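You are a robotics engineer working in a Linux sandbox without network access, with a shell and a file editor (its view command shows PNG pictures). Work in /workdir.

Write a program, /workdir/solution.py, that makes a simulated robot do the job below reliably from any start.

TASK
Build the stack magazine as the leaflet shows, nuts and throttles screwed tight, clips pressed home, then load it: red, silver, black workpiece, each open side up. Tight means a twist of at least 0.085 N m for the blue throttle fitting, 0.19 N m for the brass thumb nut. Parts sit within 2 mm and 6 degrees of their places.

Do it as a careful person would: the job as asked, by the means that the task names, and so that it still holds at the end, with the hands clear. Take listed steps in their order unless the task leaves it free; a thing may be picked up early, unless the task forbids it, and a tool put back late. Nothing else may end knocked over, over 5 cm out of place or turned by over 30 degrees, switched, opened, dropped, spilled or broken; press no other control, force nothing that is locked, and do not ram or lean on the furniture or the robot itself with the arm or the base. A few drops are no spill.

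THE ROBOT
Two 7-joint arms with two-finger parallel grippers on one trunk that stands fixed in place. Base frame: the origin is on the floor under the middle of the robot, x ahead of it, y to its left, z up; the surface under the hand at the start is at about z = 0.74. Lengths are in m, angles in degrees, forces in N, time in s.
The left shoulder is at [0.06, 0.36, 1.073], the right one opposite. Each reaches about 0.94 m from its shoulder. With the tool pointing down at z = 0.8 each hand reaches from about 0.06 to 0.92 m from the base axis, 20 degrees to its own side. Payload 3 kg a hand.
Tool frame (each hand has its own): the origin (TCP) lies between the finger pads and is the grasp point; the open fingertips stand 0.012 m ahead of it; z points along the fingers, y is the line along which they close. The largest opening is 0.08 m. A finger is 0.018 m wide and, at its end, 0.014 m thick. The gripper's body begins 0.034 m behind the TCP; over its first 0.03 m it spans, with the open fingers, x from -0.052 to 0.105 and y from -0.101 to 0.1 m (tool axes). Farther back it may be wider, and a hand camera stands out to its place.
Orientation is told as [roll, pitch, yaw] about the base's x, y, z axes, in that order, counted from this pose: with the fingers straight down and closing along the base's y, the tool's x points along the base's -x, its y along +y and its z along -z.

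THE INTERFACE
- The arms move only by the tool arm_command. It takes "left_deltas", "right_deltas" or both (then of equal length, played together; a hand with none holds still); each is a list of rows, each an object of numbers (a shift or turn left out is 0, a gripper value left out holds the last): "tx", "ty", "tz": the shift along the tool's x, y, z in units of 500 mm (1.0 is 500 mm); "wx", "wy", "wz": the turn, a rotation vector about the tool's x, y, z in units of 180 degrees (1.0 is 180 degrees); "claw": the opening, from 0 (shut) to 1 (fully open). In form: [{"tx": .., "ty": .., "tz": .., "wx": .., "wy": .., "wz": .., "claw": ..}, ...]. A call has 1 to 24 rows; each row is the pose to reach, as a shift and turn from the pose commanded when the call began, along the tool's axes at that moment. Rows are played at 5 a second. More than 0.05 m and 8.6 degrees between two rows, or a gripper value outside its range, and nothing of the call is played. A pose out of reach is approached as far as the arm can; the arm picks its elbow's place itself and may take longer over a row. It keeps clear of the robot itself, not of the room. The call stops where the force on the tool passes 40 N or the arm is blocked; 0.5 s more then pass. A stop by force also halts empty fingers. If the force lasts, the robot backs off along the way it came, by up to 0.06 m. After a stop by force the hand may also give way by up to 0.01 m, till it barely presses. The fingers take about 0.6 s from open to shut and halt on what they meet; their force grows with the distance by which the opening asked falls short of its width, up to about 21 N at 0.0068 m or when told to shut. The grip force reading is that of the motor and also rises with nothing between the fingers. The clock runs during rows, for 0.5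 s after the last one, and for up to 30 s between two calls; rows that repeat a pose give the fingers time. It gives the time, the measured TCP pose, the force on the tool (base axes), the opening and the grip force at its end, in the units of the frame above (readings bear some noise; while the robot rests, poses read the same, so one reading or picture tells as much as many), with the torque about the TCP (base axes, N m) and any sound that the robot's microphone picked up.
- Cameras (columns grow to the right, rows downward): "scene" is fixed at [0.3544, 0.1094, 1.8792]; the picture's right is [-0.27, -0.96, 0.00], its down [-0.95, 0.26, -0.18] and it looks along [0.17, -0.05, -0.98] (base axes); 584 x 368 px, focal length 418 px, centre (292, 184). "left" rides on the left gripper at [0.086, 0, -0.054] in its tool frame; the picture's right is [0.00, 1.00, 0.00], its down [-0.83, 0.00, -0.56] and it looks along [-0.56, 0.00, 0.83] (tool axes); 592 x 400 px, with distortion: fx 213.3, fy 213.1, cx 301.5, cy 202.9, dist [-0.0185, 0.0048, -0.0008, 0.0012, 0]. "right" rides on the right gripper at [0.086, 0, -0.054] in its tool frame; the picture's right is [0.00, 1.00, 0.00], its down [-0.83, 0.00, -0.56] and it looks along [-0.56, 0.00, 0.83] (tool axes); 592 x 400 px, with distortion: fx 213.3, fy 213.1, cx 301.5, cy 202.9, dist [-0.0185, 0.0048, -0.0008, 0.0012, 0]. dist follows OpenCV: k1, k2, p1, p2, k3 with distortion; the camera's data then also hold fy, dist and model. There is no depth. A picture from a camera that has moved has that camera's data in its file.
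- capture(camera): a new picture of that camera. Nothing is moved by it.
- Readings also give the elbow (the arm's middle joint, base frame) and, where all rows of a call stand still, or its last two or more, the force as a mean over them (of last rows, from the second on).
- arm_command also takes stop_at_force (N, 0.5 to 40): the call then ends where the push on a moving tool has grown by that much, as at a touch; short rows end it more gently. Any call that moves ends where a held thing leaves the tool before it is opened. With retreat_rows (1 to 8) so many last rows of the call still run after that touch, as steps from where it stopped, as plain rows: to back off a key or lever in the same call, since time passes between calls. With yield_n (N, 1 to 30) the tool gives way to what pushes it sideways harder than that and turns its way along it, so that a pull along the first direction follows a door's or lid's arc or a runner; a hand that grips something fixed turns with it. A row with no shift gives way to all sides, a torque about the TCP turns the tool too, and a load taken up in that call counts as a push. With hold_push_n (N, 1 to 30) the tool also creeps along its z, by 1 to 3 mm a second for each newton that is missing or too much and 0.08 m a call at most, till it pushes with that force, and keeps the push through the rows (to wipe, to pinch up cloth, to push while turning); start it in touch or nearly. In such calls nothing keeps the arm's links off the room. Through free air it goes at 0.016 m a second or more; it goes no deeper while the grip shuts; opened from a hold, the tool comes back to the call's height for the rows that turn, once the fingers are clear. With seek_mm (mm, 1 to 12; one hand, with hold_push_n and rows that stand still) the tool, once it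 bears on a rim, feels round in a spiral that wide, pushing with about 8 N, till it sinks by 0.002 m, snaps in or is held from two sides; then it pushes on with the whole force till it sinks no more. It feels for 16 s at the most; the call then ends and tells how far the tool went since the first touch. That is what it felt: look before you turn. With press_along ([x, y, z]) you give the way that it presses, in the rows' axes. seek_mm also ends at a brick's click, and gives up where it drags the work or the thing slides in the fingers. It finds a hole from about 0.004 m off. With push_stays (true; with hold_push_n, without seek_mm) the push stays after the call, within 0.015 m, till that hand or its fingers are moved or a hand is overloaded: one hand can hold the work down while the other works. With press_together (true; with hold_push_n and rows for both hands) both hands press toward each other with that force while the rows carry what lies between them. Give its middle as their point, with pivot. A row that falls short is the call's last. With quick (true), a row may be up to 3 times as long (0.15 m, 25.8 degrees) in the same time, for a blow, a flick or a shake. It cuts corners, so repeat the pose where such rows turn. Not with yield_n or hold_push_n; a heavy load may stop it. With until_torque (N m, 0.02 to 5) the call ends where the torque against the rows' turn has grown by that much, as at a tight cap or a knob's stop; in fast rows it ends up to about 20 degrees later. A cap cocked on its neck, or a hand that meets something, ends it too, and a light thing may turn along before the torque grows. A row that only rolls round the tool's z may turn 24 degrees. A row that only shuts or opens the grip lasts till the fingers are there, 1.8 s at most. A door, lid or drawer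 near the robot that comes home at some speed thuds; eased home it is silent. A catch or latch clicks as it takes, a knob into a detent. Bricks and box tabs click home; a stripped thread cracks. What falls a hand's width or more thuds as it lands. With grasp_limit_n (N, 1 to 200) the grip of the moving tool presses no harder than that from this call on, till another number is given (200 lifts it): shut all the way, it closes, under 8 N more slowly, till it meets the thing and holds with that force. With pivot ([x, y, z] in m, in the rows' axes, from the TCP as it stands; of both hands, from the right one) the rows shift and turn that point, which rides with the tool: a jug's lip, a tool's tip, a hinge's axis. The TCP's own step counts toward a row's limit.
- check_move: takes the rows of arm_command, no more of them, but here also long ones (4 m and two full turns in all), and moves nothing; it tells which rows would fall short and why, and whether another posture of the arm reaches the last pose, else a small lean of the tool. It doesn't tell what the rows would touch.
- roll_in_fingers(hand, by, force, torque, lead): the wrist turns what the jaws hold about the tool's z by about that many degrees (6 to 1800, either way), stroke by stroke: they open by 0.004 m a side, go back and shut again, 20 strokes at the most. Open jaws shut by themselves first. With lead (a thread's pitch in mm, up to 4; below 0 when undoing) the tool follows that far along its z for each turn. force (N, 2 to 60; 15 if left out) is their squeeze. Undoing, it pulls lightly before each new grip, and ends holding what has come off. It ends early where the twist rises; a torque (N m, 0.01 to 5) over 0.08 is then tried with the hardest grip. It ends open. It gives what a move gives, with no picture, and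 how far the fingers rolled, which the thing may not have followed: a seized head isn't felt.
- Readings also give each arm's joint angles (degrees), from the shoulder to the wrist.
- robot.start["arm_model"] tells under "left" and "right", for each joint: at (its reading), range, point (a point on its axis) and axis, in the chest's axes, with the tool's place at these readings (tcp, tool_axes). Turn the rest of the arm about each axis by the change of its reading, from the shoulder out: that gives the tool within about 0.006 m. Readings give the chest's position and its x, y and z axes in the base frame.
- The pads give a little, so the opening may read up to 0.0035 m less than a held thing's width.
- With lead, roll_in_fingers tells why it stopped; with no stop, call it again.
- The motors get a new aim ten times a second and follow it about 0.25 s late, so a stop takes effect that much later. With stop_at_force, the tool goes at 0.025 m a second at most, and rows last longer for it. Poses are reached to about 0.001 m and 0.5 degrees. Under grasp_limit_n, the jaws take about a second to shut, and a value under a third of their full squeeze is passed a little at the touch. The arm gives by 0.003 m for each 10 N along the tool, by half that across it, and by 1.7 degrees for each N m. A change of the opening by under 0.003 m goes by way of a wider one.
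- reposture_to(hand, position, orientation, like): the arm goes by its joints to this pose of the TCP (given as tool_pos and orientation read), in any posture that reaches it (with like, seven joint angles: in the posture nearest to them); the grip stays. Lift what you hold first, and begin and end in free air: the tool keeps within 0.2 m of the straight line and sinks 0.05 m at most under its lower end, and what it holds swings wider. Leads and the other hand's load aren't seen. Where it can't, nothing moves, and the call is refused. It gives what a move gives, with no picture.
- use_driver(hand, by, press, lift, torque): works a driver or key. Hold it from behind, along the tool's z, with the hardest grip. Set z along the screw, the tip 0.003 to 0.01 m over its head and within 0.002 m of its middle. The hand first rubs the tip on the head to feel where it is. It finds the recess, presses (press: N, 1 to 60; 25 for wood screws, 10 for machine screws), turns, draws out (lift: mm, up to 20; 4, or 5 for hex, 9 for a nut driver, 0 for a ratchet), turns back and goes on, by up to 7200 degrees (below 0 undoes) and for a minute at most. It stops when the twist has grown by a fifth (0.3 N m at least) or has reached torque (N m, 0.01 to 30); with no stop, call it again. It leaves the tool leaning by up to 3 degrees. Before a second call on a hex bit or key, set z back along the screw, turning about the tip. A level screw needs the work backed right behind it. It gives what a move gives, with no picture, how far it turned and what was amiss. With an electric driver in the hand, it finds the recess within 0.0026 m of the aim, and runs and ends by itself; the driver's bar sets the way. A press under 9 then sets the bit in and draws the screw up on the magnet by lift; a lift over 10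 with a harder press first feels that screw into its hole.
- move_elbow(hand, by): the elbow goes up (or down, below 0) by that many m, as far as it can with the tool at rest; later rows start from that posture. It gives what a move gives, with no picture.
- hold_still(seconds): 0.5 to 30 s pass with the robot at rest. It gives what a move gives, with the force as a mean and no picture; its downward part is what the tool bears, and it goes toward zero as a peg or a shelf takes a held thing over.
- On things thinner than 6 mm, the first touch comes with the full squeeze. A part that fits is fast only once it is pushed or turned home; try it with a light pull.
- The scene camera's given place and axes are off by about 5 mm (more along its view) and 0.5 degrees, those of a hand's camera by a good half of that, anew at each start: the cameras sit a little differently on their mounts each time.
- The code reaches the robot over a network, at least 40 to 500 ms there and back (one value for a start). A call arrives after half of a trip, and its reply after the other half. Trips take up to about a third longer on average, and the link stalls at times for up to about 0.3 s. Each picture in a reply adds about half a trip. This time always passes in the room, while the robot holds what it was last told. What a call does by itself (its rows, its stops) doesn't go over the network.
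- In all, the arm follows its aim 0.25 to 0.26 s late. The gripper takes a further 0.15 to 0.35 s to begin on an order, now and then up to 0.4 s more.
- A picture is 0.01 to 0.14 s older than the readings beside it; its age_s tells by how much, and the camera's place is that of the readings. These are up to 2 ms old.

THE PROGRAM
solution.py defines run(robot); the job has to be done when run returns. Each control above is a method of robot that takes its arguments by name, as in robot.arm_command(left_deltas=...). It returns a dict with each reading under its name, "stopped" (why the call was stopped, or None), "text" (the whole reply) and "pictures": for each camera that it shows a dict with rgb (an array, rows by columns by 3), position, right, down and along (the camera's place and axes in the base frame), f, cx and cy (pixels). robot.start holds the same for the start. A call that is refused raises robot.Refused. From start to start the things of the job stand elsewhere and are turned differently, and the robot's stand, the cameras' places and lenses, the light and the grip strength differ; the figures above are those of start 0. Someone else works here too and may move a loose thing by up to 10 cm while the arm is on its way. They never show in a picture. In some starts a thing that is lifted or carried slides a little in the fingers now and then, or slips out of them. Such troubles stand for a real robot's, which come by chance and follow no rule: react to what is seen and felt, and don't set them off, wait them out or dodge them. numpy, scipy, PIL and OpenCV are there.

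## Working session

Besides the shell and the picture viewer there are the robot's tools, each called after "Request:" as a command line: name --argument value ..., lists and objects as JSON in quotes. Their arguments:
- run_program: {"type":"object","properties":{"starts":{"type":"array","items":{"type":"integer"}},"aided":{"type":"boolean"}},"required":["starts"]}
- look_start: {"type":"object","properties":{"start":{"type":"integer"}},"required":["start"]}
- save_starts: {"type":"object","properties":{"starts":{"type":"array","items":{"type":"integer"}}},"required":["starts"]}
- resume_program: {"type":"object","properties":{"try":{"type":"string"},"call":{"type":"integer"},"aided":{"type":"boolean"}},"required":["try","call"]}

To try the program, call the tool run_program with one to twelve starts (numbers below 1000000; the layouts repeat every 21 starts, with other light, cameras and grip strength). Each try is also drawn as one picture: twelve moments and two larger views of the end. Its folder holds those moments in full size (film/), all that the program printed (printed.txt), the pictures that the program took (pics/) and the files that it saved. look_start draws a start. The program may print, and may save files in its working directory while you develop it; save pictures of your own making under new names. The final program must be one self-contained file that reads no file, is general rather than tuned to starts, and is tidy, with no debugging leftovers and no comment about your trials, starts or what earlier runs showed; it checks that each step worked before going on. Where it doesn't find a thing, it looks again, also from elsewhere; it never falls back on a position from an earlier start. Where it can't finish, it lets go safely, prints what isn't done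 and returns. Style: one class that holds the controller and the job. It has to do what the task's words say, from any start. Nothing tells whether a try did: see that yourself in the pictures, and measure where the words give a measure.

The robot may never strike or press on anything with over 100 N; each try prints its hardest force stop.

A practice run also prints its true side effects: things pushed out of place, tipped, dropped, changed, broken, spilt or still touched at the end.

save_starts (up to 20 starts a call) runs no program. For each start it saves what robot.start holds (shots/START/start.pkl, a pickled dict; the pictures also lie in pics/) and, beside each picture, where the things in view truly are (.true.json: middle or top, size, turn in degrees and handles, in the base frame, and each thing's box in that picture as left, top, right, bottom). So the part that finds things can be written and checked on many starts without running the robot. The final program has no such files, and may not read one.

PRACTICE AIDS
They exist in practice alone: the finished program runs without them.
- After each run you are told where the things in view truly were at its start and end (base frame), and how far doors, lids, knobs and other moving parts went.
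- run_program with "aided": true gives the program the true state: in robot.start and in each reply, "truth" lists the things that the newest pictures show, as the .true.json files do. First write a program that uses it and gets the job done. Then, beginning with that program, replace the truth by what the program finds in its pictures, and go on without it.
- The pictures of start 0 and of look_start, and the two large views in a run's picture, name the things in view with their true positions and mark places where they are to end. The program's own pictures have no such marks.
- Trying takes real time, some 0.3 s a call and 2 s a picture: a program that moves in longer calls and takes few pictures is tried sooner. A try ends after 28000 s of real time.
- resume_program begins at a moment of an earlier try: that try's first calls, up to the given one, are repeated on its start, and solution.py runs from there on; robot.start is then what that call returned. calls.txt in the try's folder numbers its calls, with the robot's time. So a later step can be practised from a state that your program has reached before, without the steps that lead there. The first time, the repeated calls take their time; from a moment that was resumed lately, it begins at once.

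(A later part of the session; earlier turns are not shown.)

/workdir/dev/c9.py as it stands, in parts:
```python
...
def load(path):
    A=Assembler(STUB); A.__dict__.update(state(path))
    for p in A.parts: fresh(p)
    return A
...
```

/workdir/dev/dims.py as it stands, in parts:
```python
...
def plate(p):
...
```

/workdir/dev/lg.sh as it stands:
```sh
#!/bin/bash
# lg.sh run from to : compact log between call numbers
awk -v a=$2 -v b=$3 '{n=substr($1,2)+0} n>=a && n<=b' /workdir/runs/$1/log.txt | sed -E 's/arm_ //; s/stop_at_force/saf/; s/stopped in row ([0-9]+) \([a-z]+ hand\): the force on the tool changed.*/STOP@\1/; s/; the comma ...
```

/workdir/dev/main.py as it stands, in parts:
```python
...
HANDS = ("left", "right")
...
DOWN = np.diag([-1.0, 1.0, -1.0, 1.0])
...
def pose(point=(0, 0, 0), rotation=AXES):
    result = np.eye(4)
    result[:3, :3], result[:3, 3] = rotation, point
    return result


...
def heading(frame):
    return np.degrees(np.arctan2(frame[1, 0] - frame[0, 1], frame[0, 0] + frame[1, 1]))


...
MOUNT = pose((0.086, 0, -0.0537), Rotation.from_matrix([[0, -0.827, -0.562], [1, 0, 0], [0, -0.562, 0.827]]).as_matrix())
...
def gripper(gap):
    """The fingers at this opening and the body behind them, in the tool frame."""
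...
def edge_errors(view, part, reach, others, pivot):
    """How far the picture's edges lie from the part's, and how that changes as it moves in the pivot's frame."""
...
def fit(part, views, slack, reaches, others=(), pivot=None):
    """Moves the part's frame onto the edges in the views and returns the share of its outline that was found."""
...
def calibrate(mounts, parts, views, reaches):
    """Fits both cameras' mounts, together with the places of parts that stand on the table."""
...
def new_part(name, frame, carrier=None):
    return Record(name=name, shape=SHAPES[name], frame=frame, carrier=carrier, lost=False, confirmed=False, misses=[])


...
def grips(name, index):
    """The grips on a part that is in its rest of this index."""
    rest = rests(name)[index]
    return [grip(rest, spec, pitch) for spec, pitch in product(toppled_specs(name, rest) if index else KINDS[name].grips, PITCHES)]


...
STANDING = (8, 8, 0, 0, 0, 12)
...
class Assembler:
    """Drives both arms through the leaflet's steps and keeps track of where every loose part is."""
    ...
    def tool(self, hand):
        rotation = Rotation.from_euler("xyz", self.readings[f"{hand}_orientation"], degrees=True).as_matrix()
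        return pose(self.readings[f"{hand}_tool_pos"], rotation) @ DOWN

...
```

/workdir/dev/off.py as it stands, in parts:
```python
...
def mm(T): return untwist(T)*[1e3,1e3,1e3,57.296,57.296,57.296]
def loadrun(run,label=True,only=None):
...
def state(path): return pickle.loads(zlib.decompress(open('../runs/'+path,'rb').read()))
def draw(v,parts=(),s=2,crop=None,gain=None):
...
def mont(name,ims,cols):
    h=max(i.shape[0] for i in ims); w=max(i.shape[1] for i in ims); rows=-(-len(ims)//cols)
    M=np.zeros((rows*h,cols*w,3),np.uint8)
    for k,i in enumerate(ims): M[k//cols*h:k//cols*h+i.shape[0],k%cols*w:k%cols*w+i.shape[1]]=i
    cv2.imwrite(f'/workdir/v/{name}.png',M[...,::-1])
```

```bash
cd /workdir/dev; cat > h12.py <<'E'
"""true slides in the fingers vs. what measure_held found"""
import glob,re,pickle,numpy as np
from scipy.spatial.transform import Rotation as R
np.set_printoptions(suppress=True,precision=1,linewidth=200)
tot={}
for d in sorted(glob.glob('../runs/0*')):
    if d[8:11] not in('028','035','040'): continue
    try: T=pickle.load(open(d+'/dev.pkl','rb'))['truth']
    except Exception: continue
    tools={}
    for l in open(d+'/log.txt'):
        m=re.match(r'\[(\d+)\] \d+s arm_ (\w) .*? at \[(.*?)\] \[(.*?)\]',l)
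        if m: tools[int(m[1])]=(np.array(m[3].split(),float),R.from_euler('xyz',np.array(m[4].split(),float),degrees=True).as_matrix()@np.diag([-1,1,-1]))
    def rel(n,key=None):
        n0=max(k for k in tools if k<=n); p,Rm=tools[n0]; best=None
        for k,h in T.items():
            if key and k!=key: continue
            for a,c,y,t in h:
                if a in(n0,n):
                    v=Rm.T@(np.array(c)*1e3-p)
                    if best is None or np.linalg.norm(v)<np.linalg.norm(best[1]): best=(k,v,t)
        return best
    p0=None
    for l in open(d+'/job.txt'):
        m=re.match(r'\[(\d+)\]\s+picked',l)
        if m: p0=rel(int(m[1]))
        m=re.match(r'\[(\d+)\]\s+held (.*?) s0?([\d.]+) c([\d.]+) (#\d+)? ?d \[(.*)\]',l)
        if m and p0:
            p1=rel(int(m[1]),p0[0]); dd=np.array(m[6].split(),float)
            if not p1: continue
            tot[m[2]]=tot.get(m[2],0)+1
            if m[5] or np.linalg.norm(p1[1]-p0[1])>2.2: print(d[8:],m[1],m[2],m[3],m[4],m[5],'est',dd[:3],'true(tool)',p1[1]-p0[1],p1[2])
            p0=p1
print(tot)
E
python h12.py
```

```text
028_start100 154 pusher .61 1.00 None est [-0.2  0.5 -3.9] true(tool) [ 0.6 -0.1  4.2] 1
028_start100 161 pusher .74 0.99 #5 est [-0.2 -0.1  0.6] true(tool) [ 0.2  1.  -0.5] 0
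028_start100 283 sensor .88 0.91 None est [-0.7 -0.1 -0.1] true(tool) [ 19.7 240.9  36.9] 0
028_start102 116 rail .80 0.98 #4 est [ 1.1  0.1 -0.1] true(tool) [-0.5  0.2  1. ] 0
028_start102 170 pusher .42 0.98 #5 est [-0.3  0.1  1.2] true(tool) [-0.4  0.   0. ] 0
028_start102 175 pusher .53 0.92 #6 est [ 0.5 -0.1 -0.2] true(tool) [ 0.9  0.1 -0.5] 0
028_start102 301 sensor .89 0.93 None est [-0.9 -0.1  0.1] true(tool) [-87.9  76.6  57.6] 0
028_start102 372 nut .82 0.92 None est [ 1.   0.2 -0. ] true(tool) [172.6 -28.8  55.4] 0
028_start102 405 nut .80 0.93 None est [0.2 0.2 0.2] true(tool) [-186.5   98.5   52.3] 0
028_start102 473 silver workpiece .42 0.84 #4 est [ 4.1  0.1 -0.4] true(tool) [ 0.5  0.3 -0.3] 1
028_start84 122 pusher .56 0.97 #4 est [0.5 0.3 1.2] true(tool) [-0.7 -0.8  0.1] 0
028_start84 247 sensor .66 0.81 None est [-0.   0.2  0.6] true(tool) [281.6 171.5 -62.2] 0
028_start84 314 nut .76 0.94 None est [0.4 0.1 0.5] true(tool) [-156.9 -255.6   56.5] 0
028_start84 348 nut .82 0.93 None est [0.7 0.2 0. ] true(tool) [-102.2   11.8   56.7] 0
028_start85 99 pusher .58 0.96 #5 est [-0.1  0.2  0.5] true(tool) [-0.2  0.1 -0.3] 1
028_start85 106 pusher .63 0.96 #5 est [ 0.1 -0.2  2.6] true(tool) [-0.1 -0.4 -0.2] 2
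028_start85 198 pin .48 0.93 #4 est [ 2.4  0.1 -2.7] true(tool) [ 0.   0.1 -0.1] 0
028_start85 217 sensor .68 0.82 None est [0.5 0.1 0.3] true(tool) [ 248.3 -216.7   -3.3] 0
028_start85 284 nut .81 0.95 None est [0.1 0.5 0.1] true(tool) [295.9   9.6  56.1] 0
028_start85 314 nut .77 0.95 None est [-0.   0.3  0.3] true(tool) [114.8  90.6  55.9] 0
028_start86 105 stop .69 0.87 #1 est [-0.2  0.3 -3.3] true(tool) [-0.5 -0.4  2.9] 0
028_start86 231 sensor .83 0.94 None est [-0.4 -0.   0.1] true(tool) [-122.5   89.6   61.3] 0
028_start86 265 reed .60 0.79 #1 est [ 0.2 -0.2 -2.8] true(tool) [ 0.1 -0.1  2.4] 0
028_start86 300 nut .74 0.93 #4 est [ 1.9  0.3 -0.9] true(tool) [364.7 215.1  54.3] 0
028_start86 336 nut .84 0.85 None est [-0.6  0.3  0.2] true(tool) [-128.3  -23.6   12.9] 0
028_start88 243 sensor .89 0.90 None est [-1.6 -0.1  0.2] true(tool) [  68.3 -113.9    2.8] 0
028_start88 258 sensor .89 0.94 None est [-0.6 -0.1 -0.4] true(tool) [-114.2   -1.1   60.6] 0
028_start88 325 nut .82 0.92 None est [ 0.6  0.3 -0.4] true(tool) [340.4 185.5  55.3] 0
028_start88 359 nut .81 0.94 None est [-0.4  0.3  0.1] true(tool) [47.7  2.  55.8] 0
028_start89 113 pusher .66 0.97 #5 est [0.5 0.  2.5] true(tool) [ 0.1  0.3 -0.7] 1
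028_start89 118 pusher .66 0.90 #6 est [-0.5 -0.4 -0.7] true(tool) [-0.3  0.2  0.4] 1
028_start89 241 sensor .85 0.95 None est [-0.2  0.3  0.2] true(tool) [-97.6 -91.8 -17.9] 0
028_start89 324 nut .82 0.95 None est [0.6 0.1 0. ] true(tool) [265.  210.7  56.2] 0
028_start89 354 nut .81 0.94 None est [0.1 0.2 0.2] true(tool) [ 42.1 156.1  56.1] 0
028_start92 290 sensor .86 0.92 None est [-1.1 -0.  -0.1] true(tool) [-94.3 -12.   59.5] 0
028_start92 324 reed .63 0.67 #3 est [-3.6 -0.2  1.4] true(tool) [0.9 0.3 0.2] 1
028_start92 387 nut .78 0.93 None est [ 0.8  0.3 -0. ] true(tool) [-111.9  120.1   53.4] 0
028_start92 418 nut .80 0.94 None est [0.5 0.5 0.3] true(tool) [195.4 210.4  53.4] 0
028_start92 489 silver workpiece .37 0.79 #4 est [ 4.3  0.4 -0.7] true(tool) [-0.2  0.3 -0.6] 0
028_start93 97 rail .77 0.99 #4 est [1.3 0.  0.5] true(tool) [0.4 0.7 0.8] 0
028_start93 144 pusher .56 0.90 #6 est [ 0.1 -0.2 -0.5] true(tool) [ 0.4  0.4 -0.2] 3
028_start93 293 sensor .86 0.95 None est [-0.9 -0.2  0.3] true(tool) [  1.3 151.4   3.8] 0
028_start93 309 sensor .88 0.93 None est [-0.5 -0.  -0.2] true(tool) [-87.5  47.9  55.2] 0
028_start93 378 nut .77 0.93 None est [-0.1  0.3  0.1] true(tool) [ 96.8 104.2  55.4] 0
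028_start93 409 nut .84 0.90 None est [-0.1  0.2  0.3] true(tool) [-107.7  -33.1   80.3] 0
028_start94 274 pin .58 0.91 #4 est [ 2.6  0.  -2.7] true(tool) [ 0.3 -0.4  0.2] 0
028_start94 294 sensor .86 0.86 None est [-0.6  0.2 -0. ] true(tool) [-94.8 -85.2  57.9] 0
028_start94 364 nut .85 0.92 None est [0.1 0.1 0.2] true(tool) [-203.  -350.2   57.2] 0
028_start94 395 nut .81 0.94 None est [-0.   0.2  0.5] true(tool) [-218.5 -354.    56.9] 0
028_start96 43 rail .80 0.98 None est [ 1.3  0.2 -2. ] true(tool) [0.8 1.  2.4] 0
028_start96 60 rail .78 0.97 #4 est [ 0.9  0.1 -1.4] true(tool) [ 0.2  1.1 -0.6] 0
028_start96 102 stop .61 0.99 #4 est [-0.2  1.6  1. ] true(tool) [ 0.1 -0.5  0.4] 0
028_start96 118 pusher .62 0.96 #6 est [-0.5  0.2 -0.1] true(tool) [-0.6  0.3  0.1] 0
028_start96 133 pusher .52 0.90 #6 est [-0.6 -0.5 -1.3] true(tool) [-1.2 -0.1  1.3] 1
028_start96 239 sensor .77 0.90 None est [-0.1  0.2  0.7] true(tool) [ 310.    47.4 -127.7] 0
028_start96 304 nut .78 0.94 None est [0.5 0.3 0.4] true(tool) [177.9  68.4  56.8] 0
028_start96 336 nut .73 0.94 None est [-0.2  0.4  0.8] true(tool) [314.9 183.5  54. ] 0
028_start96 409 silver workpiece .40 0.40 #1 est [ 1.7  0.3 -5.2] true(tool) [-0.2  0.   3.8] 0
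028_start96 413 silver workpiece .46 0.60 #1 est [ 2.  0. -5.] true(tool) [ 0.1  0.2 -0.1] 2
028_start96 432 black workpiece .30 0.98 #1 est [-0.5  0.2 -4.3] true(tool) [-0.8  0.2  4.4] 0
028_start98 99 pusher .55 0.96 #5 est [0.5 0.1 2.7] true(tool) [0.5 0.3 0.5] 0
028_start98 106 pusher .49 0.95 #6 est [-0.4  0.3 -2.7] true(tool) [-0.   0.2 -0.5] 0
028_start98 215 sensor .86 0.81 None est [ 0.1  0.1 -0.5] true(tool) [-31.8 422.6  -0.4] 0
028_start98 231 sensor .82 0.96 #3 est [ 2.2 -0.2 -0.4] true(tool) [ 2.5 -0.1 -0.6] 2
028_start98 300 nut .78 0.94 None est [0.8 0.4 0.2] true(tool) [142.7 134.9  54.6] 0
028_start98 333 nut .71 0.95 None est [-0.   0.3  0.3] true(tool) [133.  141.2  55.5] 0
028_start98 417 silver workpiece .43 0.85 #4 est [ 5.   0.2 -1.1] true(tool) [-0.  -0.2  0. ] 0
035_start105 84 rail .84 0.98 #4 est [ 1.   0.1 -0.4] true(tool) [-0.7 -0.1 -0. ] 0
035_start105 305 nut .81 0.93 None est [-0.  -0.1  0.4] true(tool) [-154.5 -257.1   56.5] 0
035_start105 337 nut .70 0.93 None est [0.3 0.6 0.2] true(tool) [-99.5  10.   55. ] 0
035_start105 413 silver workpiece .39 0.76 #4 est [ 4.7  0.1 -0.7] true(tool) [0.1 0.5 0.6] 1
035_start106 80 stop .65 0.96 #4 est [-0.1  1.5  1.3] true(tool) [-0.2  0.2  0.7] 0
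035_start106 222 sensor .75 0.80 None est [0.3 0.1 0.2] true(tool) [ 254.3 -213.5   -5. ] 0
035_start106 287 nut .81 0.93 None est [0.7 0.4 0.1] true(tool) [297.2   9.1  55.2] 0
035_start106 318 nut .77 0.93 None est [0.2 0.3 0.6] true(tool) [149.1  71.4  57.1] 0
035_start106 392 silver workpiece .40 0.87 #4 est [ 5.5  0.3 -1.6] true(tool) [ 0.  -0.1  0.1] 1
035_start107 234 sensor .80 0.92 None est [ 0.1  0.1 -0.2] true(tool) [-123.7   93.    62.6] 0
035_start107 303 nut .81 0.93 None est [ 1.1  0.2 -0.1] true(tool) [362.7 218.7  59.1] 0
035_start107 336 nut .85 0.89 None est [-0.5  0.3  0.4] true(tool) [-125.5  -20.    13.1] 0
035_start107 413 silver workpiece .42 0.77 #4 est [ 4.5 -0.1 -0.4] true(tool) [-0.6  0.2 -0.6] 1
035_start108 56 rail .84 0.96 #4 est [1.3 0.1 0.4] true(tool) [ 0.1 -0.1  0.2] 0
035_start108 74 rail .79 0.99 #4 est [1.5 0.2 0.3] true(tool) [ 0.3 -0.7  0.5] 0
035_start108 126 pusher .64 0.91 #4 est [0.  0.1 0.1] true(tool) [-0.3  0.7 -0.5] 0
035_start108 289 sensor .78 0.92 #3 est [ 1.9 -0.  -0.4] true(tool) [ 2.2 -0.  -0.2] 2
035_start108 356 nut .80 0.93 None est [ 0.5  0.1 -0. ] true(tool) [109.1 331.4  56.5] 0
035_start108 389 nut .85 0.84 None est [0.2 0.2 0. ] true(tool) [-35.7 250.1  62.6] 0
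035_start108 456 silver workpiece .50 0.72 #3 est [-0.3  0.2 -3. ] true(tool) [-1.  -0.2  3.9] 1
035_start109 42 rail .76 0.99 #4 est [1.1 0.  0.4] true(tool) [ 0.3  0.3 -0.2] 0
035_start109 84 rail .78 0.98 #4 est [ 1.3 -0.2 -0.1] true(tool) [0.1 0.7 0.1] 0
035_start109 117 pusher .70 1.00 #1 est [ 0.3 -0.3  0. ] true(tool) [-0.1 -0.7 -0.2] 0
035_start109 231 sensor .91 0.95 None est [-0.7  0.1 -0.3] true(tool) [  67.1 -113.5   -4.2] 0
035_start109 246 sensor .88 0.92 None est [-0.4  0.1 -0.2] true(tool) [-115.8   -0.3   61. ] 0
035_start109 315 nut .78 0.94 None est [0.8 0.1 0.1] true(tool) [339. 185.  55.] 0
035_start109 346 nut .77 0.94 None est [ 0.1 -0.   0.2] true(tool) [47.4  2.3 57.6] 0
035_start109 474 silver workpiece .35 0.77 #4 est [ 5.4  0.1 -1.6] true(tool) [-0.5  0.1 -0.4] 0
035_start110 43 rail .82 0.97 None est [ 0.4  0.1 -2.8] true(tool) [-0.4 -0.6  3.2] 1
035_start110 61 rail .80 0.99 #4 est [1.3 0.1 0.3] true(tool) [-0.3 -0.3 -0.1] 0
035_start110 319 nut .76 0.93 None est [0.1 0.3 0. ] true(tool) [213.2 247.9  56.4] 0
035_start110 355 nut .74 0.93 None est [-0.4  0.3  0.1] true(tool) [ 39.2 158.7  51.1] 0
035_start111 42 rail .80 0.99 #4 est [1.2 0.  0.3] true(tool) [ 0.9 -0.3 -0.1] 0
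035_start111 64 rail .81 1.00 #4 est [1.  0.2 0.6] true(tool) [0.4 0.4 0.4] 0
035_start111 84 stop .64 0.89 None est [-0.1 -0.3 -1.7] true(tool) [-0.3  0.4  2.4] 0
035_start111 101 pusher .72 0.94 #1 est [ 0.1  0.6 -2.1] true(tool) [ 1.3 -0.   2.4] 1
035_start111 237 sensor .87 0.93 None est [-0.7  0.   0.2] true(tool) [-436.7   74.   118.7] 0
035_start111 363 reed .63 0.83 #1 est [ 0.2 -0.1 -2.4] true(tool) [-0.2 -0.1  3.2] 0
035_start111 383 reed .60 0.76 #1 est [ 1.7  0.1 -2.8] true(tool) [0.4 0.8 0.6] 3
035_start111 404 reed .58 0.80 #1 est [ 1.8  0.2 -3.2] true(tool) [ 0.3 -0.1  0.2] 2
035_start111 437 nut .78 0.92 None est [0.5 0.3 0.1] true(tool) [132.1 172.2  57.2] 0
035_start111 466 nut .76 0.92 #1 est [-0.2  0.2 -3.5] true(tool) [209.6 243.   57.2] 0
035_start111 512 red workpiece .53 1.00 #3 est [-0.1  0.1 -2.2] true(tool) [ 0.3 -0.6  2.5] 0
035_start112 76 stop .75 0.85 #3 est [-0.2 -0.7  1.8] true(tool) [ 0.  -0.7 -0.9] 0
035_start112 242 sensor .79 0.83 None est [0.4 0.2 0.1] true(tool) [ 70.3 233.9   0.6] 0
035_start112 259 sensor .83 0.80 None est [ 0.3  0.1 -0.3] true(tool) [124.5 -71.6  64.5] 0
035_start112 332 nut .77 0.93 None est [0.  0.4 0.3] true(tool) [-147.3 -286.    58.6] 0
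035_start112 366 nut .80 0.93 None est [ 0.4  0.3 -0.1] true(tool) [132.   11.6  55.6] 0
035_start113 323 reed .52 0.55 #4 est [ 3.2 -0.  -0.6] true(tool) [-0.8 -0.3 -0.3] 0
035_start113 428 nut .81 0.91 None est [ 0.5  0.1 -0.4] true(tool) [-114.1  113.2   55.5] 0
035_start113 461 nut .76 0.92 None est [-0.2  0.1  0.1] true(tool) [195.3 209.4  56.8] 0
035_start114 62 rail .80 0.99 #4 est [1.7 0.1 1.3] true(tool) [ 0.1  0.1 -0. ] 0
035_start114 105 pusher .46 0.96 #4 est [ 2.8 -0.3  1. ] true(tool) [ 0.3 -0.2 -0.6] 0
035_start114 215 sensor .94 0.94 None est [-1.6 -0.   0.4] true(tool) [  2.1 148.4   1.2] 0
035_start114 231 sensor .82 0.90 None est [-0.3 -0.3  0. ] true(tool) [-83.6  53.2  57.8] 0
035_start114 301 nut .78 0.94 None est [0.3 0.4 0.2] true(tool) [134.6  -0.7  55.2] 0
035_start114 336 nut .81 0.93 None est [0.1 0.3 0.4] true(tool) [-105.  -52.   74.] 0
035_start114 404 silver workpiece .38 0.60 #4 est [1.3 0.3 0.3] true(tool) [ 0.7 -0.3 -1. ] 0
035_start115 225 pin .45 0.94 #1 est [ 1.5 -0.  -3.1] true(tool) [0.6 0.1 0. ] 0
035_start115 245 sensor .90 0.86 None est [-0.2  0.1  0.3] true(tool) [-94.9 -82.6  58.1] 0
035_start115 315 nut .83 0.95 None est [ 0.5 -0.1  0.3] true(tool) [-200.6 -355.7   51.6] 0
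035_start115 344 nut .83 0.94 None est [0.  0.3 0.3] true(tool) [-217.4 -357.8   57.2] 0
035_start116 63 rail .85 0.97 None est [ 0.2  0.  -2.7] true(tool) [-0.3 -0.4  3.3] 0
035_start116 81 stop .65 0.90 #3 est [-0.  -0.5 -2.5] true(tool) [-0.3 -0.1  3.9] 1
035_start116 270 sensor .83 0.70 None est [ 0.4  0.3 -0. ] true(tool) [308.3 130.4  96.6] 0
035_start116 341 nut .80 0.93 None est [0.1 0.3 0.7] true(tool) [-205.2 -272.3   54.2] 0
035_start116 371 nut .81 0.92 None est [0.5 0.1 0.3] true(tool) [117.2 -26.6  55.8] 0
035_start116 418 red workpiece .54 1.00 #1 est [ 0.3  0.3 -3.2] true(tool) [ 0.8 -0.5 -0.5] 0
040_start125 341 bridge .60 0.92 #1 est [-0.5  0.4 -2.6] true(tool) [ 1.  -0.1  2.9] 0
040_start125 359 nut .79 0.92 None est [-0.   0.2  0.4] true(tool) [-212.5 -234.1   53.8] 0
040_start125 393 nut .70 0.94 None est [-0.2  0.5  0.6] true(tool) [60.6 16.2 55.4] 0
040_start129 56 rail .80 0.98 #4 est [2.5 0.1 2.2] true(tool) [0.  0.4 0.3] 0
040_start129 76 rail .77 0.99 #4 est [2.5 0.2 2.3] true(tool) [ 0.3 -0.2 -0.3] 0
040_start129 129 pusher .51 0.89 #4 est [1.3 0.4 1.8] true(tool) [-0.1  0.2  0. ] 0
040_start129 168 cylinder .50 0.95 #4 est [1.7 0.2 1.4] true(tool) [-0.3 -0.4  0.2] 0
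040_start129 186 throttle .64 0.47 #4 est [2.9 0.1 0.7] true(tool) [-0.5 -0.4  0.1] 0
040_start129 221 throttle .67 0.72 #4 est [ 3.4 -0.   1.5] true(tool) [ 0.8 -0.4  0.3] 1
040_start129 257 pin .47 0.77 #4 est [4.5 0.  0.7] true(tool) [-0.3 -0.9 -0.4] 0
040_start129 276 sensor .69 0.73 #4 est [2.  0.3 0.9] true(tool) [-0.2 -0.1 -0.9] 2
040_start129 359 nut .78 0.92 None est [ 1.1  0.5 -0.1] true(tool) [111.9 325.4  54. ] 0
040_start129 391 nut .78 0.93 None est [0.2 0.6 0.4] true(tool) [-101.6  203.6   56.7] 0
040_start131 61 rail .77 1.00 #4 est [1.3 0.1 0.4] true(tool) [ 0.1 -0.4  1. ] 0
040_start131 231 pin .58 0.83 #1 est [ 2.   0.1 -2.5] true(tool) [-0.5 -0.7  1.5] 0
040_start131 250 sensor .81 0.93 None est [-0.5 -0.1  0.2] true(tool) [-145.8   24.5  -25. ] 0
040_start131 334 nut .75 0.96 None est [0.1 0.4 0.1] true(tool) [263.7 209.   53.5] 0
040_start131 366 nut .72 0.93 None est [-0.5  0.3  0.6] true(tool) [ 41.  159.5  56.8] 0
040_start132 42 rail .78 0.99 #4 est [1.4 0.  0.2] true(tool) [ 0.3 -0.2 -0.4] 0
040_start132 253 sensor .89 0.93 None est [-0.2 -0.  -0.2] true(tool) [-434.8   66.5  116.6] 0
040_start132 320 nut .81 0.94 None est [0.6 0.3 0.1] true(tool) [130.5 171.6  55.8] 0
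040_start132 351 nut .78 0.93 None est [-0.2  0.1  0.5] true(tool) [207.7 245.3  54.7] 0
{'rail': 72, 'stop': 34, 'pusher': 64, 'cylinder': 32, 'throttle': 59, 'pin': 28, 'sensor': 41, 'reed': 59, 'bridge': 29, 'nut': 54, 'tube': 28, 'red workpiece': 54, 'silver workpiece': 48, 'black workpiece': 46}
```

```bash
cd /workdir/dev; export OMP_NUM_THREADS=1 OPENBLAS_NUM_THREADS=1; cat > h13.py <<'E'
from off import *
import glob
np.set_printoptions(precision=1)
for d in sorted(glob.glob('../runs/0*')):
    if d[8:11] not in('028','035','040'): continue
    f=sorted(glob.glob(d+'/ck_*.pkz'))[0]; M=state(f[8:])['mounts']
    print(d[8:],int(d[17:])%21,*[mm(inv(MOUNT)@M[h]) for h in HANDS])
E
python h13.py; head -20 ../runs/040_start129/job.txt | cut -c1-140
```

```text
028_start100 16 [-4.7  0.6 -3.6 -0.3 -0.1 -0.2] [ 4.2  2.8 -4.1 -0.3 -0.1  0.1]
028_start102 18 [ 1.9 -2.7 -2.9  0.1  0.   0.2] [ 1.5 -2.1 -6.8  0.  -0.1  0. ]
028_start84 0 [-2.4  3.1 -2.7 -0.2  0.1 -0. ] [ 0.6 -1.2 -0.8 -0.2 -0.1  0.1]
028_start85 1 [-1.1 -0.1  2.4 -0.2 -0.1  0.1] [-2.3 -1.2  3.5 -0.1 -0.1  0.2]
028_start86 2 [-1.4 -1.4 -0.3 -0.1  0.1  0.6] [-2.8  1.2 -5.4  0.1  0.1  0.2]
028_start88 4 [-2.6  0.  -0.6 -0.1  0.3  0. ] [ 0.6 -1.4 -2.6 -0.2 -0.1  0.1]
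028_start89 5 [-0.1  2.  -2.7 -0.2  0.4  0.2] [ 2.2 -2.  -1.3 -0.2 -0.1  0.1]
028_start92 8 [ 4.  -1.9 -1.   0.1  0.1  0.1] [-0.1  1.5  4.3 -0.   0.3 -0.1]
028_start93 9 [-1.2  1.2  1.1 -0.1  0.2 -0.2] [ 0.9  0.9 -3.  -0.2 -0.2 -0.2]
028_start94 10 [ 0.  -0.1 -1.5  0.   0.3 -0.1] [-0.8 -1.4  2.1 -0.2 -0.2  0.1]
028_start96 12 [ 0.9 -1.  -4.5 -0.1  0.1  0. ] [ 1.2  1.4  4.4 -0.2 -0.4 -0.1]
028_start98 14 [ 0.2 -0.6 -5.7 -0.1 -0.3  0. ] [ 1.7 -0.3  1.5 -0.2 -0.1 -0.1]
035_start105 0 [-0.7  0.1 -0.4  0.1  0.2 -0.3] [ 2.   1.1  1.6 -0.4  0.2  0.1]
035_start106 1 [ 1.1  1.7  2.2  0.  -0.1 -0. ] [-0.5  2.6  0.7  0.1  0.   0.2]
035_start107 2 [ 3.8 -2.2  4.9 -0.1  0.   0.2] [ 0.3  1.7  1.5 -0.4 -0.2 -0.2]
035_start108 3 [-0.1  2.3 -3.6  0.1  0.2  0.2] [ 1.3  2.3  0.8 -0.3 -0.1 -0. ]
035_start109 4 [ 1.2  1.8 -1.4 -0.   0.4 -0.1] [-0.3  2.  -0.5 -0.2 -0.   0.1]
035_start110 5 [-1.9  2.7  1.4 -0.4 -0.   0.1] [-1.2  1.3 -3.4  0.  -0.2 -0.1]
035_start111 6 [-0.8  3.4 -4.3 -0.1  0.1  0.1] [ 1.3  0.7 -1.9  0.1  0.2 -0. ]
035_start112 7 [ 0.4 -1.9 -2.7 -0.5 -0.1 -0.1] [-0.6 -1.1  4.  -0.1 -0.3  0.2]
035_start113 8 [-0.9  0.9  3.5 -0.   0.1 -0.2] [-2.  -1.4  0.5 -0.1  0.2  0.2]
035_start114 9 [ 1.6  4.9 -4.1 -0.1  0.3  0.3] [ 1.9  2.  -3.9 -0.1 -0.2  0. ]
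035_start115 10 [-1.4  0.9  1.1 -0.   0.1 -0.1] [ 0.3 -0.5 -6.6  0.2 -0.1  0.1]
035_start116 11 [ 3.2  1.8 -1.6 -0.1 -0.  -0.2] [-1.9 -2.2 -2.3 -0.3  0.3 -0.3]
040_start125 20 [ 1.9 -0.9  0.5 -0.5  0.3 -0.1] [ 2.3 -1.2  6.2 -0.3  0.1  0.3]
040_start129 3 [ 2.6  6.2 -0.1 -0.1  0.  -0.5] [ 2.3  3.4  0.1 -0.3 -0.2  0.3]
040_start131 5 [ 0.8  0.2 -1.6 -0.4  0.3 -0.1] [ 0.8 -2.8  2.8 -0.4  0.2 -0. ]
040_start132 6 [-0.2 -0.1 -2.  -0.   0.1  0.1] [-4.1  1.2 -3.1 -0.   0.1  0. ]
[32] survey lost: [] plate [787.6 -18.8 740. ] -83
[45]   !located plate [770.6 -21.8 740. ] -88 ['[770.6 -21.8 740. ] -88 m0.87 s0.49 c0.97', '[947.8  -5.9 740. ] -84 m0.61 s0.16 c0.58', '[9
[45] == 0 rail t=109
[45]   plan rail [669.6 371.  740. ] -3 l lean 20 x 0 cost 15 
[48]   see rail s0.81 c0.98 #1 d [0.5 0.3 0.  0.  0.  0.1]
[53]   picked gap 15.6
[56]   held rail s0.80 c0.98 #4 d [ 2.5  0.1  2.2 -0.2 -0.1  0. ]
[56]   plate plate s0.68 c0.98  d [ 0.1  0.2 -0.  -0.   0.   0. ]
[61]   seek [[-0.0016, 0.0005, 0.0001]] it sank and bears again, or is held from two sides; the comm 
[62]   seek [[-0.001, 0.0004, -0.0002]] it sank and bears again, or is held from two sides; the comm 
[63]   release off [-2.1 -0.4  2.1]
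[67]   plate plate s0.68 c0.97  d [-0.7 -1.6  0.   0.  -0.  -0.4]
[67]   inspect rail s0.89 c0.99  d [-0.1 -0.3 -0.3 -0.1 -0.1 -0.5]
[67] == 1 rail t=160
[67]   plan rail [888.9 321.3 740. ] -2 l lean 20 x 0 cost 24 -> [580. 160. 740.] 150
[69]   see rail s0.83 c0.98 #1 d [ 0.1 -0.2  0.   0.   0.   0. ]
[74]   picked gap 15.9
[76]   held rail s0.77 c0.99 #4 d [2.5 0.2 2.3 0.  0.  0.1]
[81]   plan rail [580.2 159.5 740. ] -30 r lean 0 x 0 cost 6 
[85]   see rail s0.86 c1.00 #1 d [-3.  -0.6  0.   0.   0.  -0.1]
```

```bash
cd /workdir/dev; export OMP_NUM_THREADS=1 OPENBLAS_NUM_THREADS=1; head -2 ../runs/035_start108/job.txt | cut -c1-100; cat > h14.py <<'E'
from off import *
run=sys.argv[1]
D,V=loadrun(run,only=range(0,33))
for k,h in D['truth'].items():
    if any(w in k for w in('plate','rail','bridge','stop')): print(k,h[0])
P=[v for v in V if v.n<=33][-1]
print([v.n for v in V]); 
S=state(run+'/'+sorted([f for f in os.listdir('../runs/'+run) if f.startswith('ck_')],key=lambda f:int(f[3:-4]))[0])
for p in S['parts']:
    if p.name in('plate','rail','bridge','stop'): print(p.name,p.frame[:3,3]*1e3,round(heading(p.frame),1))
print([(n,np.round(F[:3,3]*1e3,1),round(heading(F),1)) for n,F in P.parts])
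for v in V[12:]: print(v.n,v.hand,v.tool[:3,3]*1e3,round(heading(v.tool@DOWN)))
ims=[draw(v,[('plate',[F for n,F in P.parts if n=='plate'][0])],s=1) for v in V[12:18]]
mont('m',ims,3)
E
python h14.py 040_start129
```

```text
[32] survey lost: [] plate [787.9 -18.6 740. ] -83
[45]   !located plate [771.1 -21.2 740. ] -88 ['[771.1 -21.2 740. ] -88 m0.86 s0.55 c0.97', '[948.1 
feeder base plate (1, [0.788, -0.019, 0.771], -83.0, 0)
gold guide rail (1, [0.671, 0.371, 0.753], -2.0, 0)
red end stop (1, [0.669, 0.137, 0.756], -139.0, 0)
blue tube bridge (1, [0.778, -0.316, 0.75], 11.0, 0)
[2, 3, 5, 6, 8, 9, 11, 12, 14, 15, 17, 18, 21, 23, 25, 28, 30, 32]
plate [770.6  -21.81 740.  ] -88.0
bridge [ 777.72 -316.43  740.  ] 10.5
rail [669.64 371.04 740.  ] -2.6
rail [888.88 321.27 740.  ] -2.4
stop [668.46 136.8  740.  ] 40.4
[('plate', array([780.4, -20.9, 740. ]), np.float64(-83.5))]
21 left [768.72  85.59 878.81] 74
23 left [768.22  79.27 878.45] 0
25 left [769.61 131.06 878.59] -75
28 right [ 770.29 -130.74  880.76] -75
30 right [ 769.8  -121.35  880.67] 0
32 right [ 771.02 -170.79  879.16] 75
```

View /workdir/v/m.png

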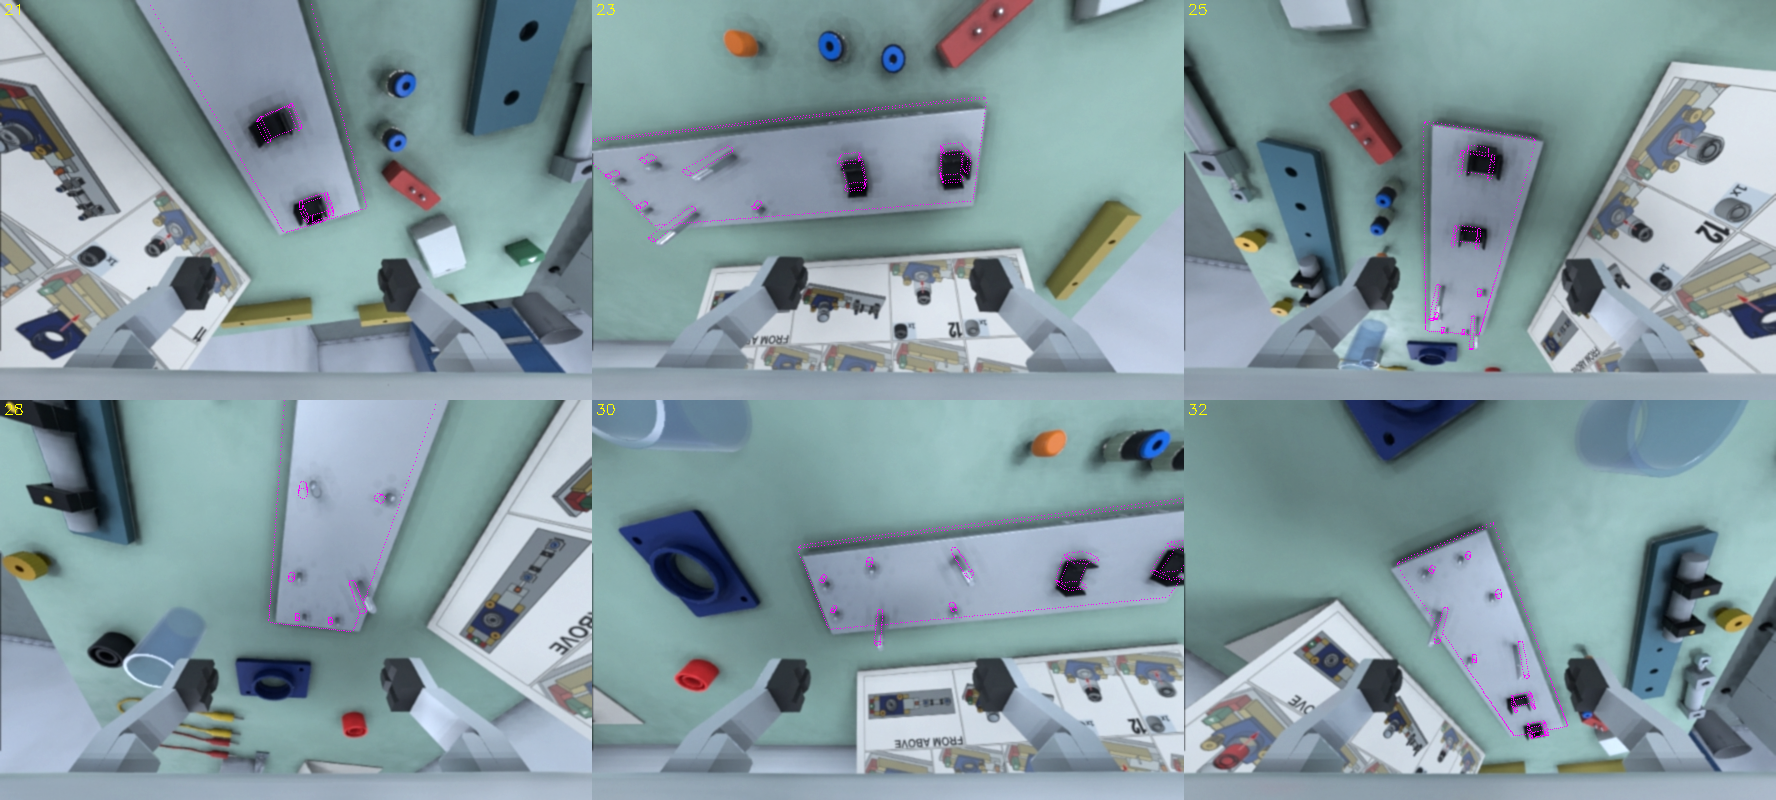

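```bash
cd /workdir/dev; export OMP_NUM_THREADS=1 OPENBLAS_NUM_THREADS=1; cat > h15.py <<'E'
from off import *
np.set_printoptions(precision=1)
def quality(parts,V): 
    f=w=0
    for p,v in product(parts,V):
        e=edge_errors(v,p,2.5,(),p.frame)
        if e: f+=e.weights.sum(); w+=e.worth
    return f/w
for run in sys.argv[1:]:
    D,V=loadrun(run,label=False,only=range(0,34)); V=V[:18]
    S=state(run+'/'+sorted([f for f in os.listdir('../runs/'+run) if f.startswith('ck_')],key=lambda f:int(f[3:-4]))[0])
    M=D['mounts']; plate=new_part('plate',V[-1].parts[0][1])
    Q=lambda parts:[round(quality(parts,[v for v in V[12:] if v.hand==h]),3) for h in HANDS]
    fit(plate,V,STANDING,(10,8,6,4,3,2.5))
    print(run,'was',*[mm(inv(MOUNT)@M[h]) for h in HANDS],plate.frame[:2,3]*1e3,Q([plate]))
    for reaches in((2.5,)*5,(6,5,4,3,2.5,2.5),(10,10,8,8,6,6,4,4,3,3,2.5,2.5)):
        t=time.time(); calibrate(M,[plate],V,reaches)
        print('   ',len(reaches),*[mm(inv(MOUNT)@M[h]) for h in HANDS],plate.frame[:2,3]*1e3,Q([plate]),round(time.time()-t,1))
E
python h15.py 040_start129 035_start108 035_start114 040_start125
```

```text
040_start129 was [ 2.6  6.2 -0.1 -0.1  0.  -0.5] [ 2.3  3.4  0.1 -0.3 -0.2  0.3] [787.6 -18.8] [np.float64(0.645), np.float64(0.574)]
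    5 [ 2.4  6.  -0.5 -0.2  0.1 -0.5] [ 2.2  3.4  0.3 -0.2 -0.2  0.3] [787.6 -18.8] [np.float64(0.652), np.float64(0.577)] 0.4
    6 [ 2.3  6.  -0.5 -0.2  0.1 -0.5] [ 2.2  3.5  0.2 -0.2 -0.2  0.3] [787.6 -18.8] [np.float64(0.651), np.float64(0.577)] 0.5
    12 [ 2.3  6.  -0.5 -0.2  0.1 -0.5] [ 2.2  3.5  0.2 -0.2 -0.2  0.3] [787.6 -18.8] [np.float64(0.651), np.float64(0.577)] 1.1
035_start108 was [-0.1  2.3 -3.6  0.1  0.2  0.2] [ 1.3  2.3  0.8 -0.3 -0.1 -0. ] [787.9 -18.6] [np.float64(0.697), np.float64(0.641)]
    5 [-0.3  2.2 -3.7  0.1  0.2  0.2] [ 1.   2.4  1.1 -0.3 -0.  -0. ] [787.8 -18.6] [np.float64(0.701), np.float64(0.642)] 0.4
    6 [-0.3  2.2 -3.8  0.1  0.2  0.2] [ 1.   2.4  1.  -0.3 -0.  -0. ] [787.8 -18.6] [np.float64(0.701), np.float64(0.643)] 0.4
    12 [-0.3  2.2 -3.7  0.1  0.2  0.2] [ 1.   2.4  1.1 -0.3 -0.  -0. ] [787.8 -18.6] [np.float64(0.701), np.float64(0.643)] 1.1
035_start114 was [ 1.6  4.9 -4.1 -0.1  0.3  0.3] [ 1.9  2.  -3.9 -0.1 -0.2  0. ] [700.5 -25.4] [np.float64(0.607), np.float64(0.636)]
    5 [ 1.4  5.1 -4.4 -0.1  0.4  0.3] [ 1.9  2.  -3.7 -0.1 -0.1  0. ] [700.5 -25.4] [np.float64(0.615), np.float64(0.642)] 0.3
    6 [ 1.4  5.  -4.5 -0.1  0.4  0.3] [ 1.9  2.  -3.7 -0.1 -0.1  0. ] [700.5 -25.4] [np.float64(0.615), np.float64(0.641)] 0.4
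    12 [ 1.4  5.  -4.5 -0.1  0.4  0.3] [ 1.9  2.  -3.7 -0.1 -0.1  0. ] [700.5 -25.4] [np.float64(0.614), np.float64(0.641)] 1.3
040_start125 was [ 1.9 -0.9  0.5 -0.5  0.3 -0.1] [ 2.3 -1.2  6.2 -0.3  0.1  0.3] [759.3  74.1] [np.float64(0.673), np.float64(0.622)]
    5 [ 1.7 -1.   0.2 -0.6  0.3 -0. ] [ 2.6 -0.9  6.1 -0.2  0.   0.3] [759.4  74.1] [np.float64(0.676), np.float64(0.631)] 0.6
    6 [ 1.7 -0.9  0.2 -0.6  0.3 -0. ] [ 2.7 -0.9  6.  -0.2  0.   0.3] [759.4  74.1] [np.float64(0.677), np.float64(0.629)] 0.8
    12 [ 1.7 -1.   0.2 -0.6  0.3 -0. ] [ 2.7 -0.9  6.  -0.2  0.   0.3] [759.4  74.1] [np.float64(0.677), np.float64(0.629)] 1.5
```

```bash
cd /workdir/dev; export OMP_NUM_THREADS=1 OPENBLAS_NUM_THREADS=1; ./lg.sh 040_start129 20 24 110; cat > h16.py <<'E'
from off import *
ims=[]
for run,n in(('040_start129',257),('035_start108',None),('040_start129',186)):
    if n is None: n=int([l for l in open(f'../runs/{run}/job.txt') if 'held pin' in l][0].split(']')[0][1:])
    D,V=loadrun(run,only=[n]); v=V[0]; print(v.fx,v.fy,v.cx,v.cy,v.gap,v.tool[:3,3]*1e3)
    name='pin' if n!=186 else 'throttle'
    g=[g for g in grips(name,0)][1 if name=='pin' else 0]
    ims.append(draw(v,[(name,v.tool@inv(g.pose)),(gripper(v.gap)[1:],v.tool)],s=4,crop=(230,200,370,340)))
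mont('m',ims,3)
E
python h16.py; grep "plan thr" ../runs/040_start129/job.txt | cut -c1-100
```

```text
[20] 30s l 20 gap: 80.0 at [769.4 87.5 880.1] [0.2 0. 74.5] F [-0.3,0.4,0.4] M [-0.01,0.02,0.02] gap 80.0 0.1 
[22] 34s l 15 gap: 80.0 at [770.3 79.8 880. ] [0. -0.2 0.4] F [0.2,0.1,0.3] M [0.03,0.0,0.0] gap 80.0 0.0 | q 
[24] 38s l 15 gap: 80.0 at [770.4 129.8 880.1] [0.1 -0.1 -75.1] F [0.9,-0.4,0.0] M [0.0,0.02,0.0] gap 80.0 0.1
213.3 213.1 301.5 202.9 0.0127 [765.59   7.09 825.15]
213.3 213.1 301.5 202.9 0.013 [768.53   8.2  826.74]
213.3 213.1 301.5 202.9 0.0163 [762.97 133.54 828.39]
[177]   plan throttle [681.5  41.  740. ] 0 l lean 0 x 0 cost 3 
[212]   plan throttle [687.7  80.  740. ] 0 l lean 10 x 0 cost 4 
```

View /workdir/v/m.png

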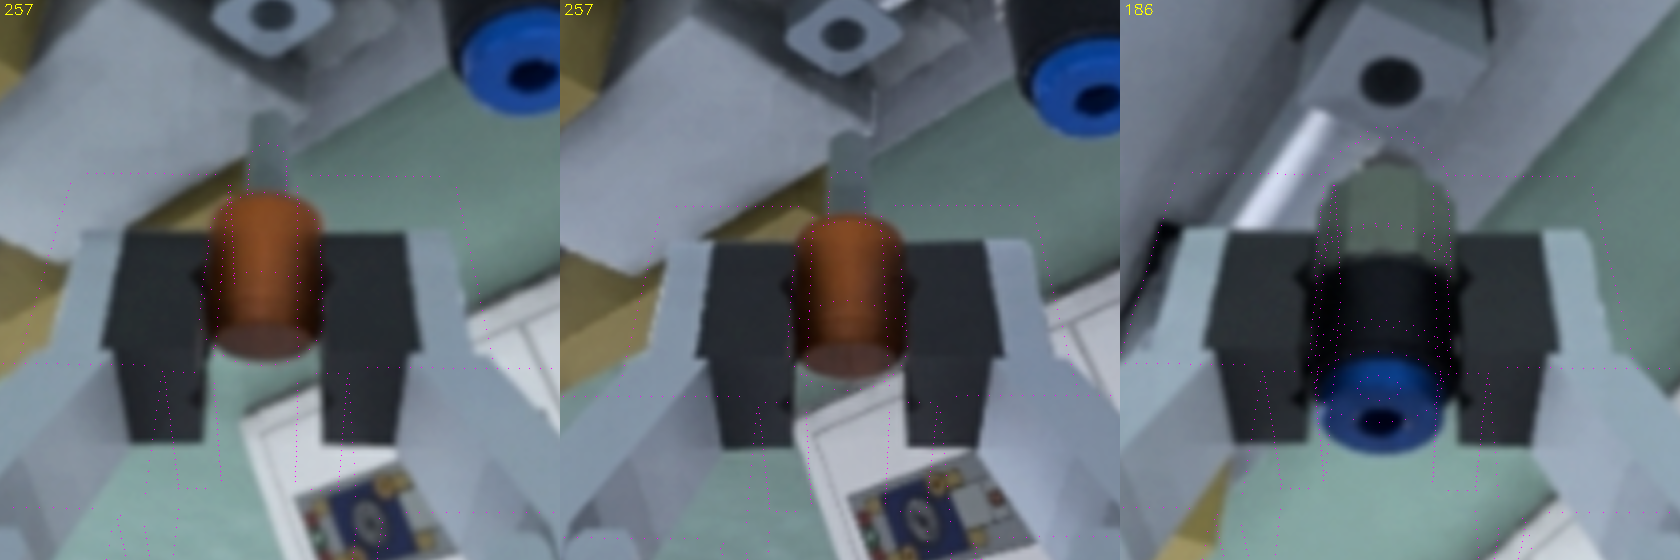

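```bash
cd /workdir/dev; export OMP_NUM_THREADS=1 OPENBLAS_NUM_THREADS=1; cat > h17.py <<'E'
from off import *
import glob,re
np.set_printoptions(precision=2)
for k in range(0,20,3):
    S=pickle.load(open(f'../shots/{k}/start.pkl','rb')); A=Assembler(Record(start=S,Refused=KeyError)); o=[]
    for h in HANDS:
        p=S['pictures'][h]; C=pose(p['position'],Rotation.from_matrix(np.array([p['right'],p['down'],p['along']]).T).as_matrix())
        o.append(mm(inv(MOUNT)@inv(A.tool(h))@C))
    print(k,*o)
np.set_printoptions(precision=1)
for d in sorted(glob.glob('../runs/0*')):
    if d[8:11] not in('028','035','040'): continue
    D=pickle.load(open(d+'/dev.pkl','rb')); tools={}
    for l in open(d+'/log.txt'):
        m=re.match(r'\[(\d+)\] \d+s arm_ (\w) .*? at \[(.*?)\] \[(.*?)\]',l)
        if m: tools[int(m[1]),m[2]]=pose(np.array(m[3].split(),float)/1e3,Rotation.from_euler('xyz',np.array(m[4].split(),float),degrees=True).as_matrix())@DOWN
    o=[]
    for h in HANDS:
        E=np.array([mm(inv(tools[v['n']-1,h[0]])@v['tool'])[:3] for v in D['views'] if v['hand']==h and (v['n']-1,h[0]) in tools])
        o+=[np.median(E,0),E.std(0)]
    print(d[8:],*o)
E
python h17.py
```

```text
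0 [-0.2  -0.61 -0.17  0.04  0.04 -0.04] [ 0.9   0.08  0.06  0.04  0.05 -0.06]
3 [ 0.1  -0.72  0.35 -0.05  0.02 -0.05] [ 0.8  -0.    0.36 -0.05  0.01 -0.05]
6 [ 0.   -0.36 -0.   -0.06  0.04  0.06] [ 0.6   0.08  0.06 -0.04  0.04  0.07]
9 [ 0.1  -0.55 -0.25 -0.03  0.06 -0.08] [ 0.6  -0.27 -0.31 -0.03  0.06 -0.06]
12 [-0.4  -0.2   0.11  0.    0.07  0.07] [-0.6  -0.5  -0.34 -0.    0.09  0.09]
15 [ 0.5  -0.36  0.36 -0.1  -0.    0.04] [-0.1   0.69  0.23 -0.09 -0.01  0.04]
18 [-0.2  -0.11  0.17 -0.03  0.1  -0.15] [-0.5  -0.22 -0.03 -0.03  0.09 -0.17]
028_start100 [ 0.3 -0.1  0.2] [0.1 0.2 0.2] [-0.1  0.1 -0. ] [0.2 0.3 0.1]
028_start102 [ 0.  -0.   0.3] [0.1 0.1 0.1] [0.4 0.2 0. ] [0.1 0.2 0.1]
028_start84 [0.2 0.1 0.2] [0.1 0.2 0.1] [-0.1 -0.3  0.1] [0.2 0.2 0.2]
028_start85 [0.1 0.1 0.1] [0.2 0.1 0.1] [ 0.2 -0.2 -0.1] [0.2 0.1 0.1]
028_start86 [-0.  -0.1  0.2] [0.2 0.1 0.2] [0.2 0.4 0.1] [0.2 0.2 0.1]
028_start88 [0.3 0.1 0.3] [0.2 0.2 0.2] [-0.1 -0.2  0. ] [0.2 0.2 0.1]
028_start89 [0.1 0.  0.1] [0.1 0.1 0.1] [ 0.3 -0.2 -0. ] [0.2 0.1 0.1]
028_start92 [-0.  -0.   0.3] [0.1 0.2 0.1] [ 0.4 -0.  -0. ] [0.2 0.2 0.1]
028_start93 [ 0.3 -0.   0.3] [0.1 0.1 0.1] [-0.2  0.1  0.1] [0.2 0.3 0.1]
028_start94 [ 0.  -0.1  0.1] [0.1 0.1 0.1] [ 0.2  0.1 -0.1] [0.1 0.2 0.1]
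028_start96 [ 0.  -0.2  0.2] [0.2 0.1 0.1] [0.2 0.3 0.1] [0.2 0.2 0.2]
028_start98 [0.1 0.  0.1] [0.1 0.1 0.1] [ 0.3 -0.1 -0.1] [0.1 0.1 0.1]
035_start105 [0.1 0.  0.1] [0.1 0.1 0.1] [ 0.3 -0.2 -0. ] [0.2 0.2 0.1]
035_start106 [ 0.  -0.1  0.2] [0.2 0.1 0.1] [0.1 0.4 0. ] [0.2 0.2 0.1]
035_start107 [-0.  -0.   0.1] [0.2 0.1 0.1] [ 0.3  0.3 -0. ] [0.2 0.2 0.1]
035_start108 [ 0.2 -0.   0.1] [0.1 0.1 0.1] [-0.2  0.1 -0.1] [0.2 0.2 0.1]
035_start109 [0.1 0.1 0.1] [0.1 0.1 0.1] [ 0.2 -0.2  0. ] [0.2 0.1 0.1]
035_start110 [0.2 0.1 0.1] [0.1 0.1 0.1] [-0.2  0.  -0.1] [0.1 0.2 0.1]
035_start111 [ 0.2 -0.1  0.2] [0.1 0.1 0.1] [-0.1  0.3  0. ] [0.2 0.2 0.2]
035_start112 [-0.  -0.1  0.1] [0.1 0.1 0.1] [0.2 0.2 0. ] [0.2 0.2 0.2]
035_start113 [ 0.1 -0.   0.1] [0.1 0.1 0.1] [-0.1  0.1 -0. ] [0.2 0.2 0.1]
035_start114 [1.1 0.4 1.2] [0.4 0.3 0.3] [ 0.4 -0.3  0. ] [0.3 0.3 0.1]
035_start115 [ 0.3 -0.   0.2] [0.2 0.1 0.1] [-0.1 -0.2 -0. ] [0.2 0.2 0.1]
035_start116 [0.1 0.1 0.2] [0.2 0.1 0.1] [ 0.2 -0.4  0. ] [0.2 0.2 0.1]
040_start125 [ 0.3 -0.1  0.3] [0.1 0.2 0.1] [-0.1  0.   0. ] [0.2 0.3 0.1]
040_start129 [ 1.7 -0.4  1.6] [0.3 0.2 0.2] [0.2 0.3 0. ] [0.2 0.2 0.1]
040_start131 [ 0.2 -0.1  0.3] [0.2 0.2 0.1] [-0.2  0.2  0.1] [0.2 0.2 0.1]
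040_start132 [ 0.1 -0.2  0.2] [0.1 0.1 0.1] [-0.   0.2  0.1] [0.2 0.2 0.1]
```

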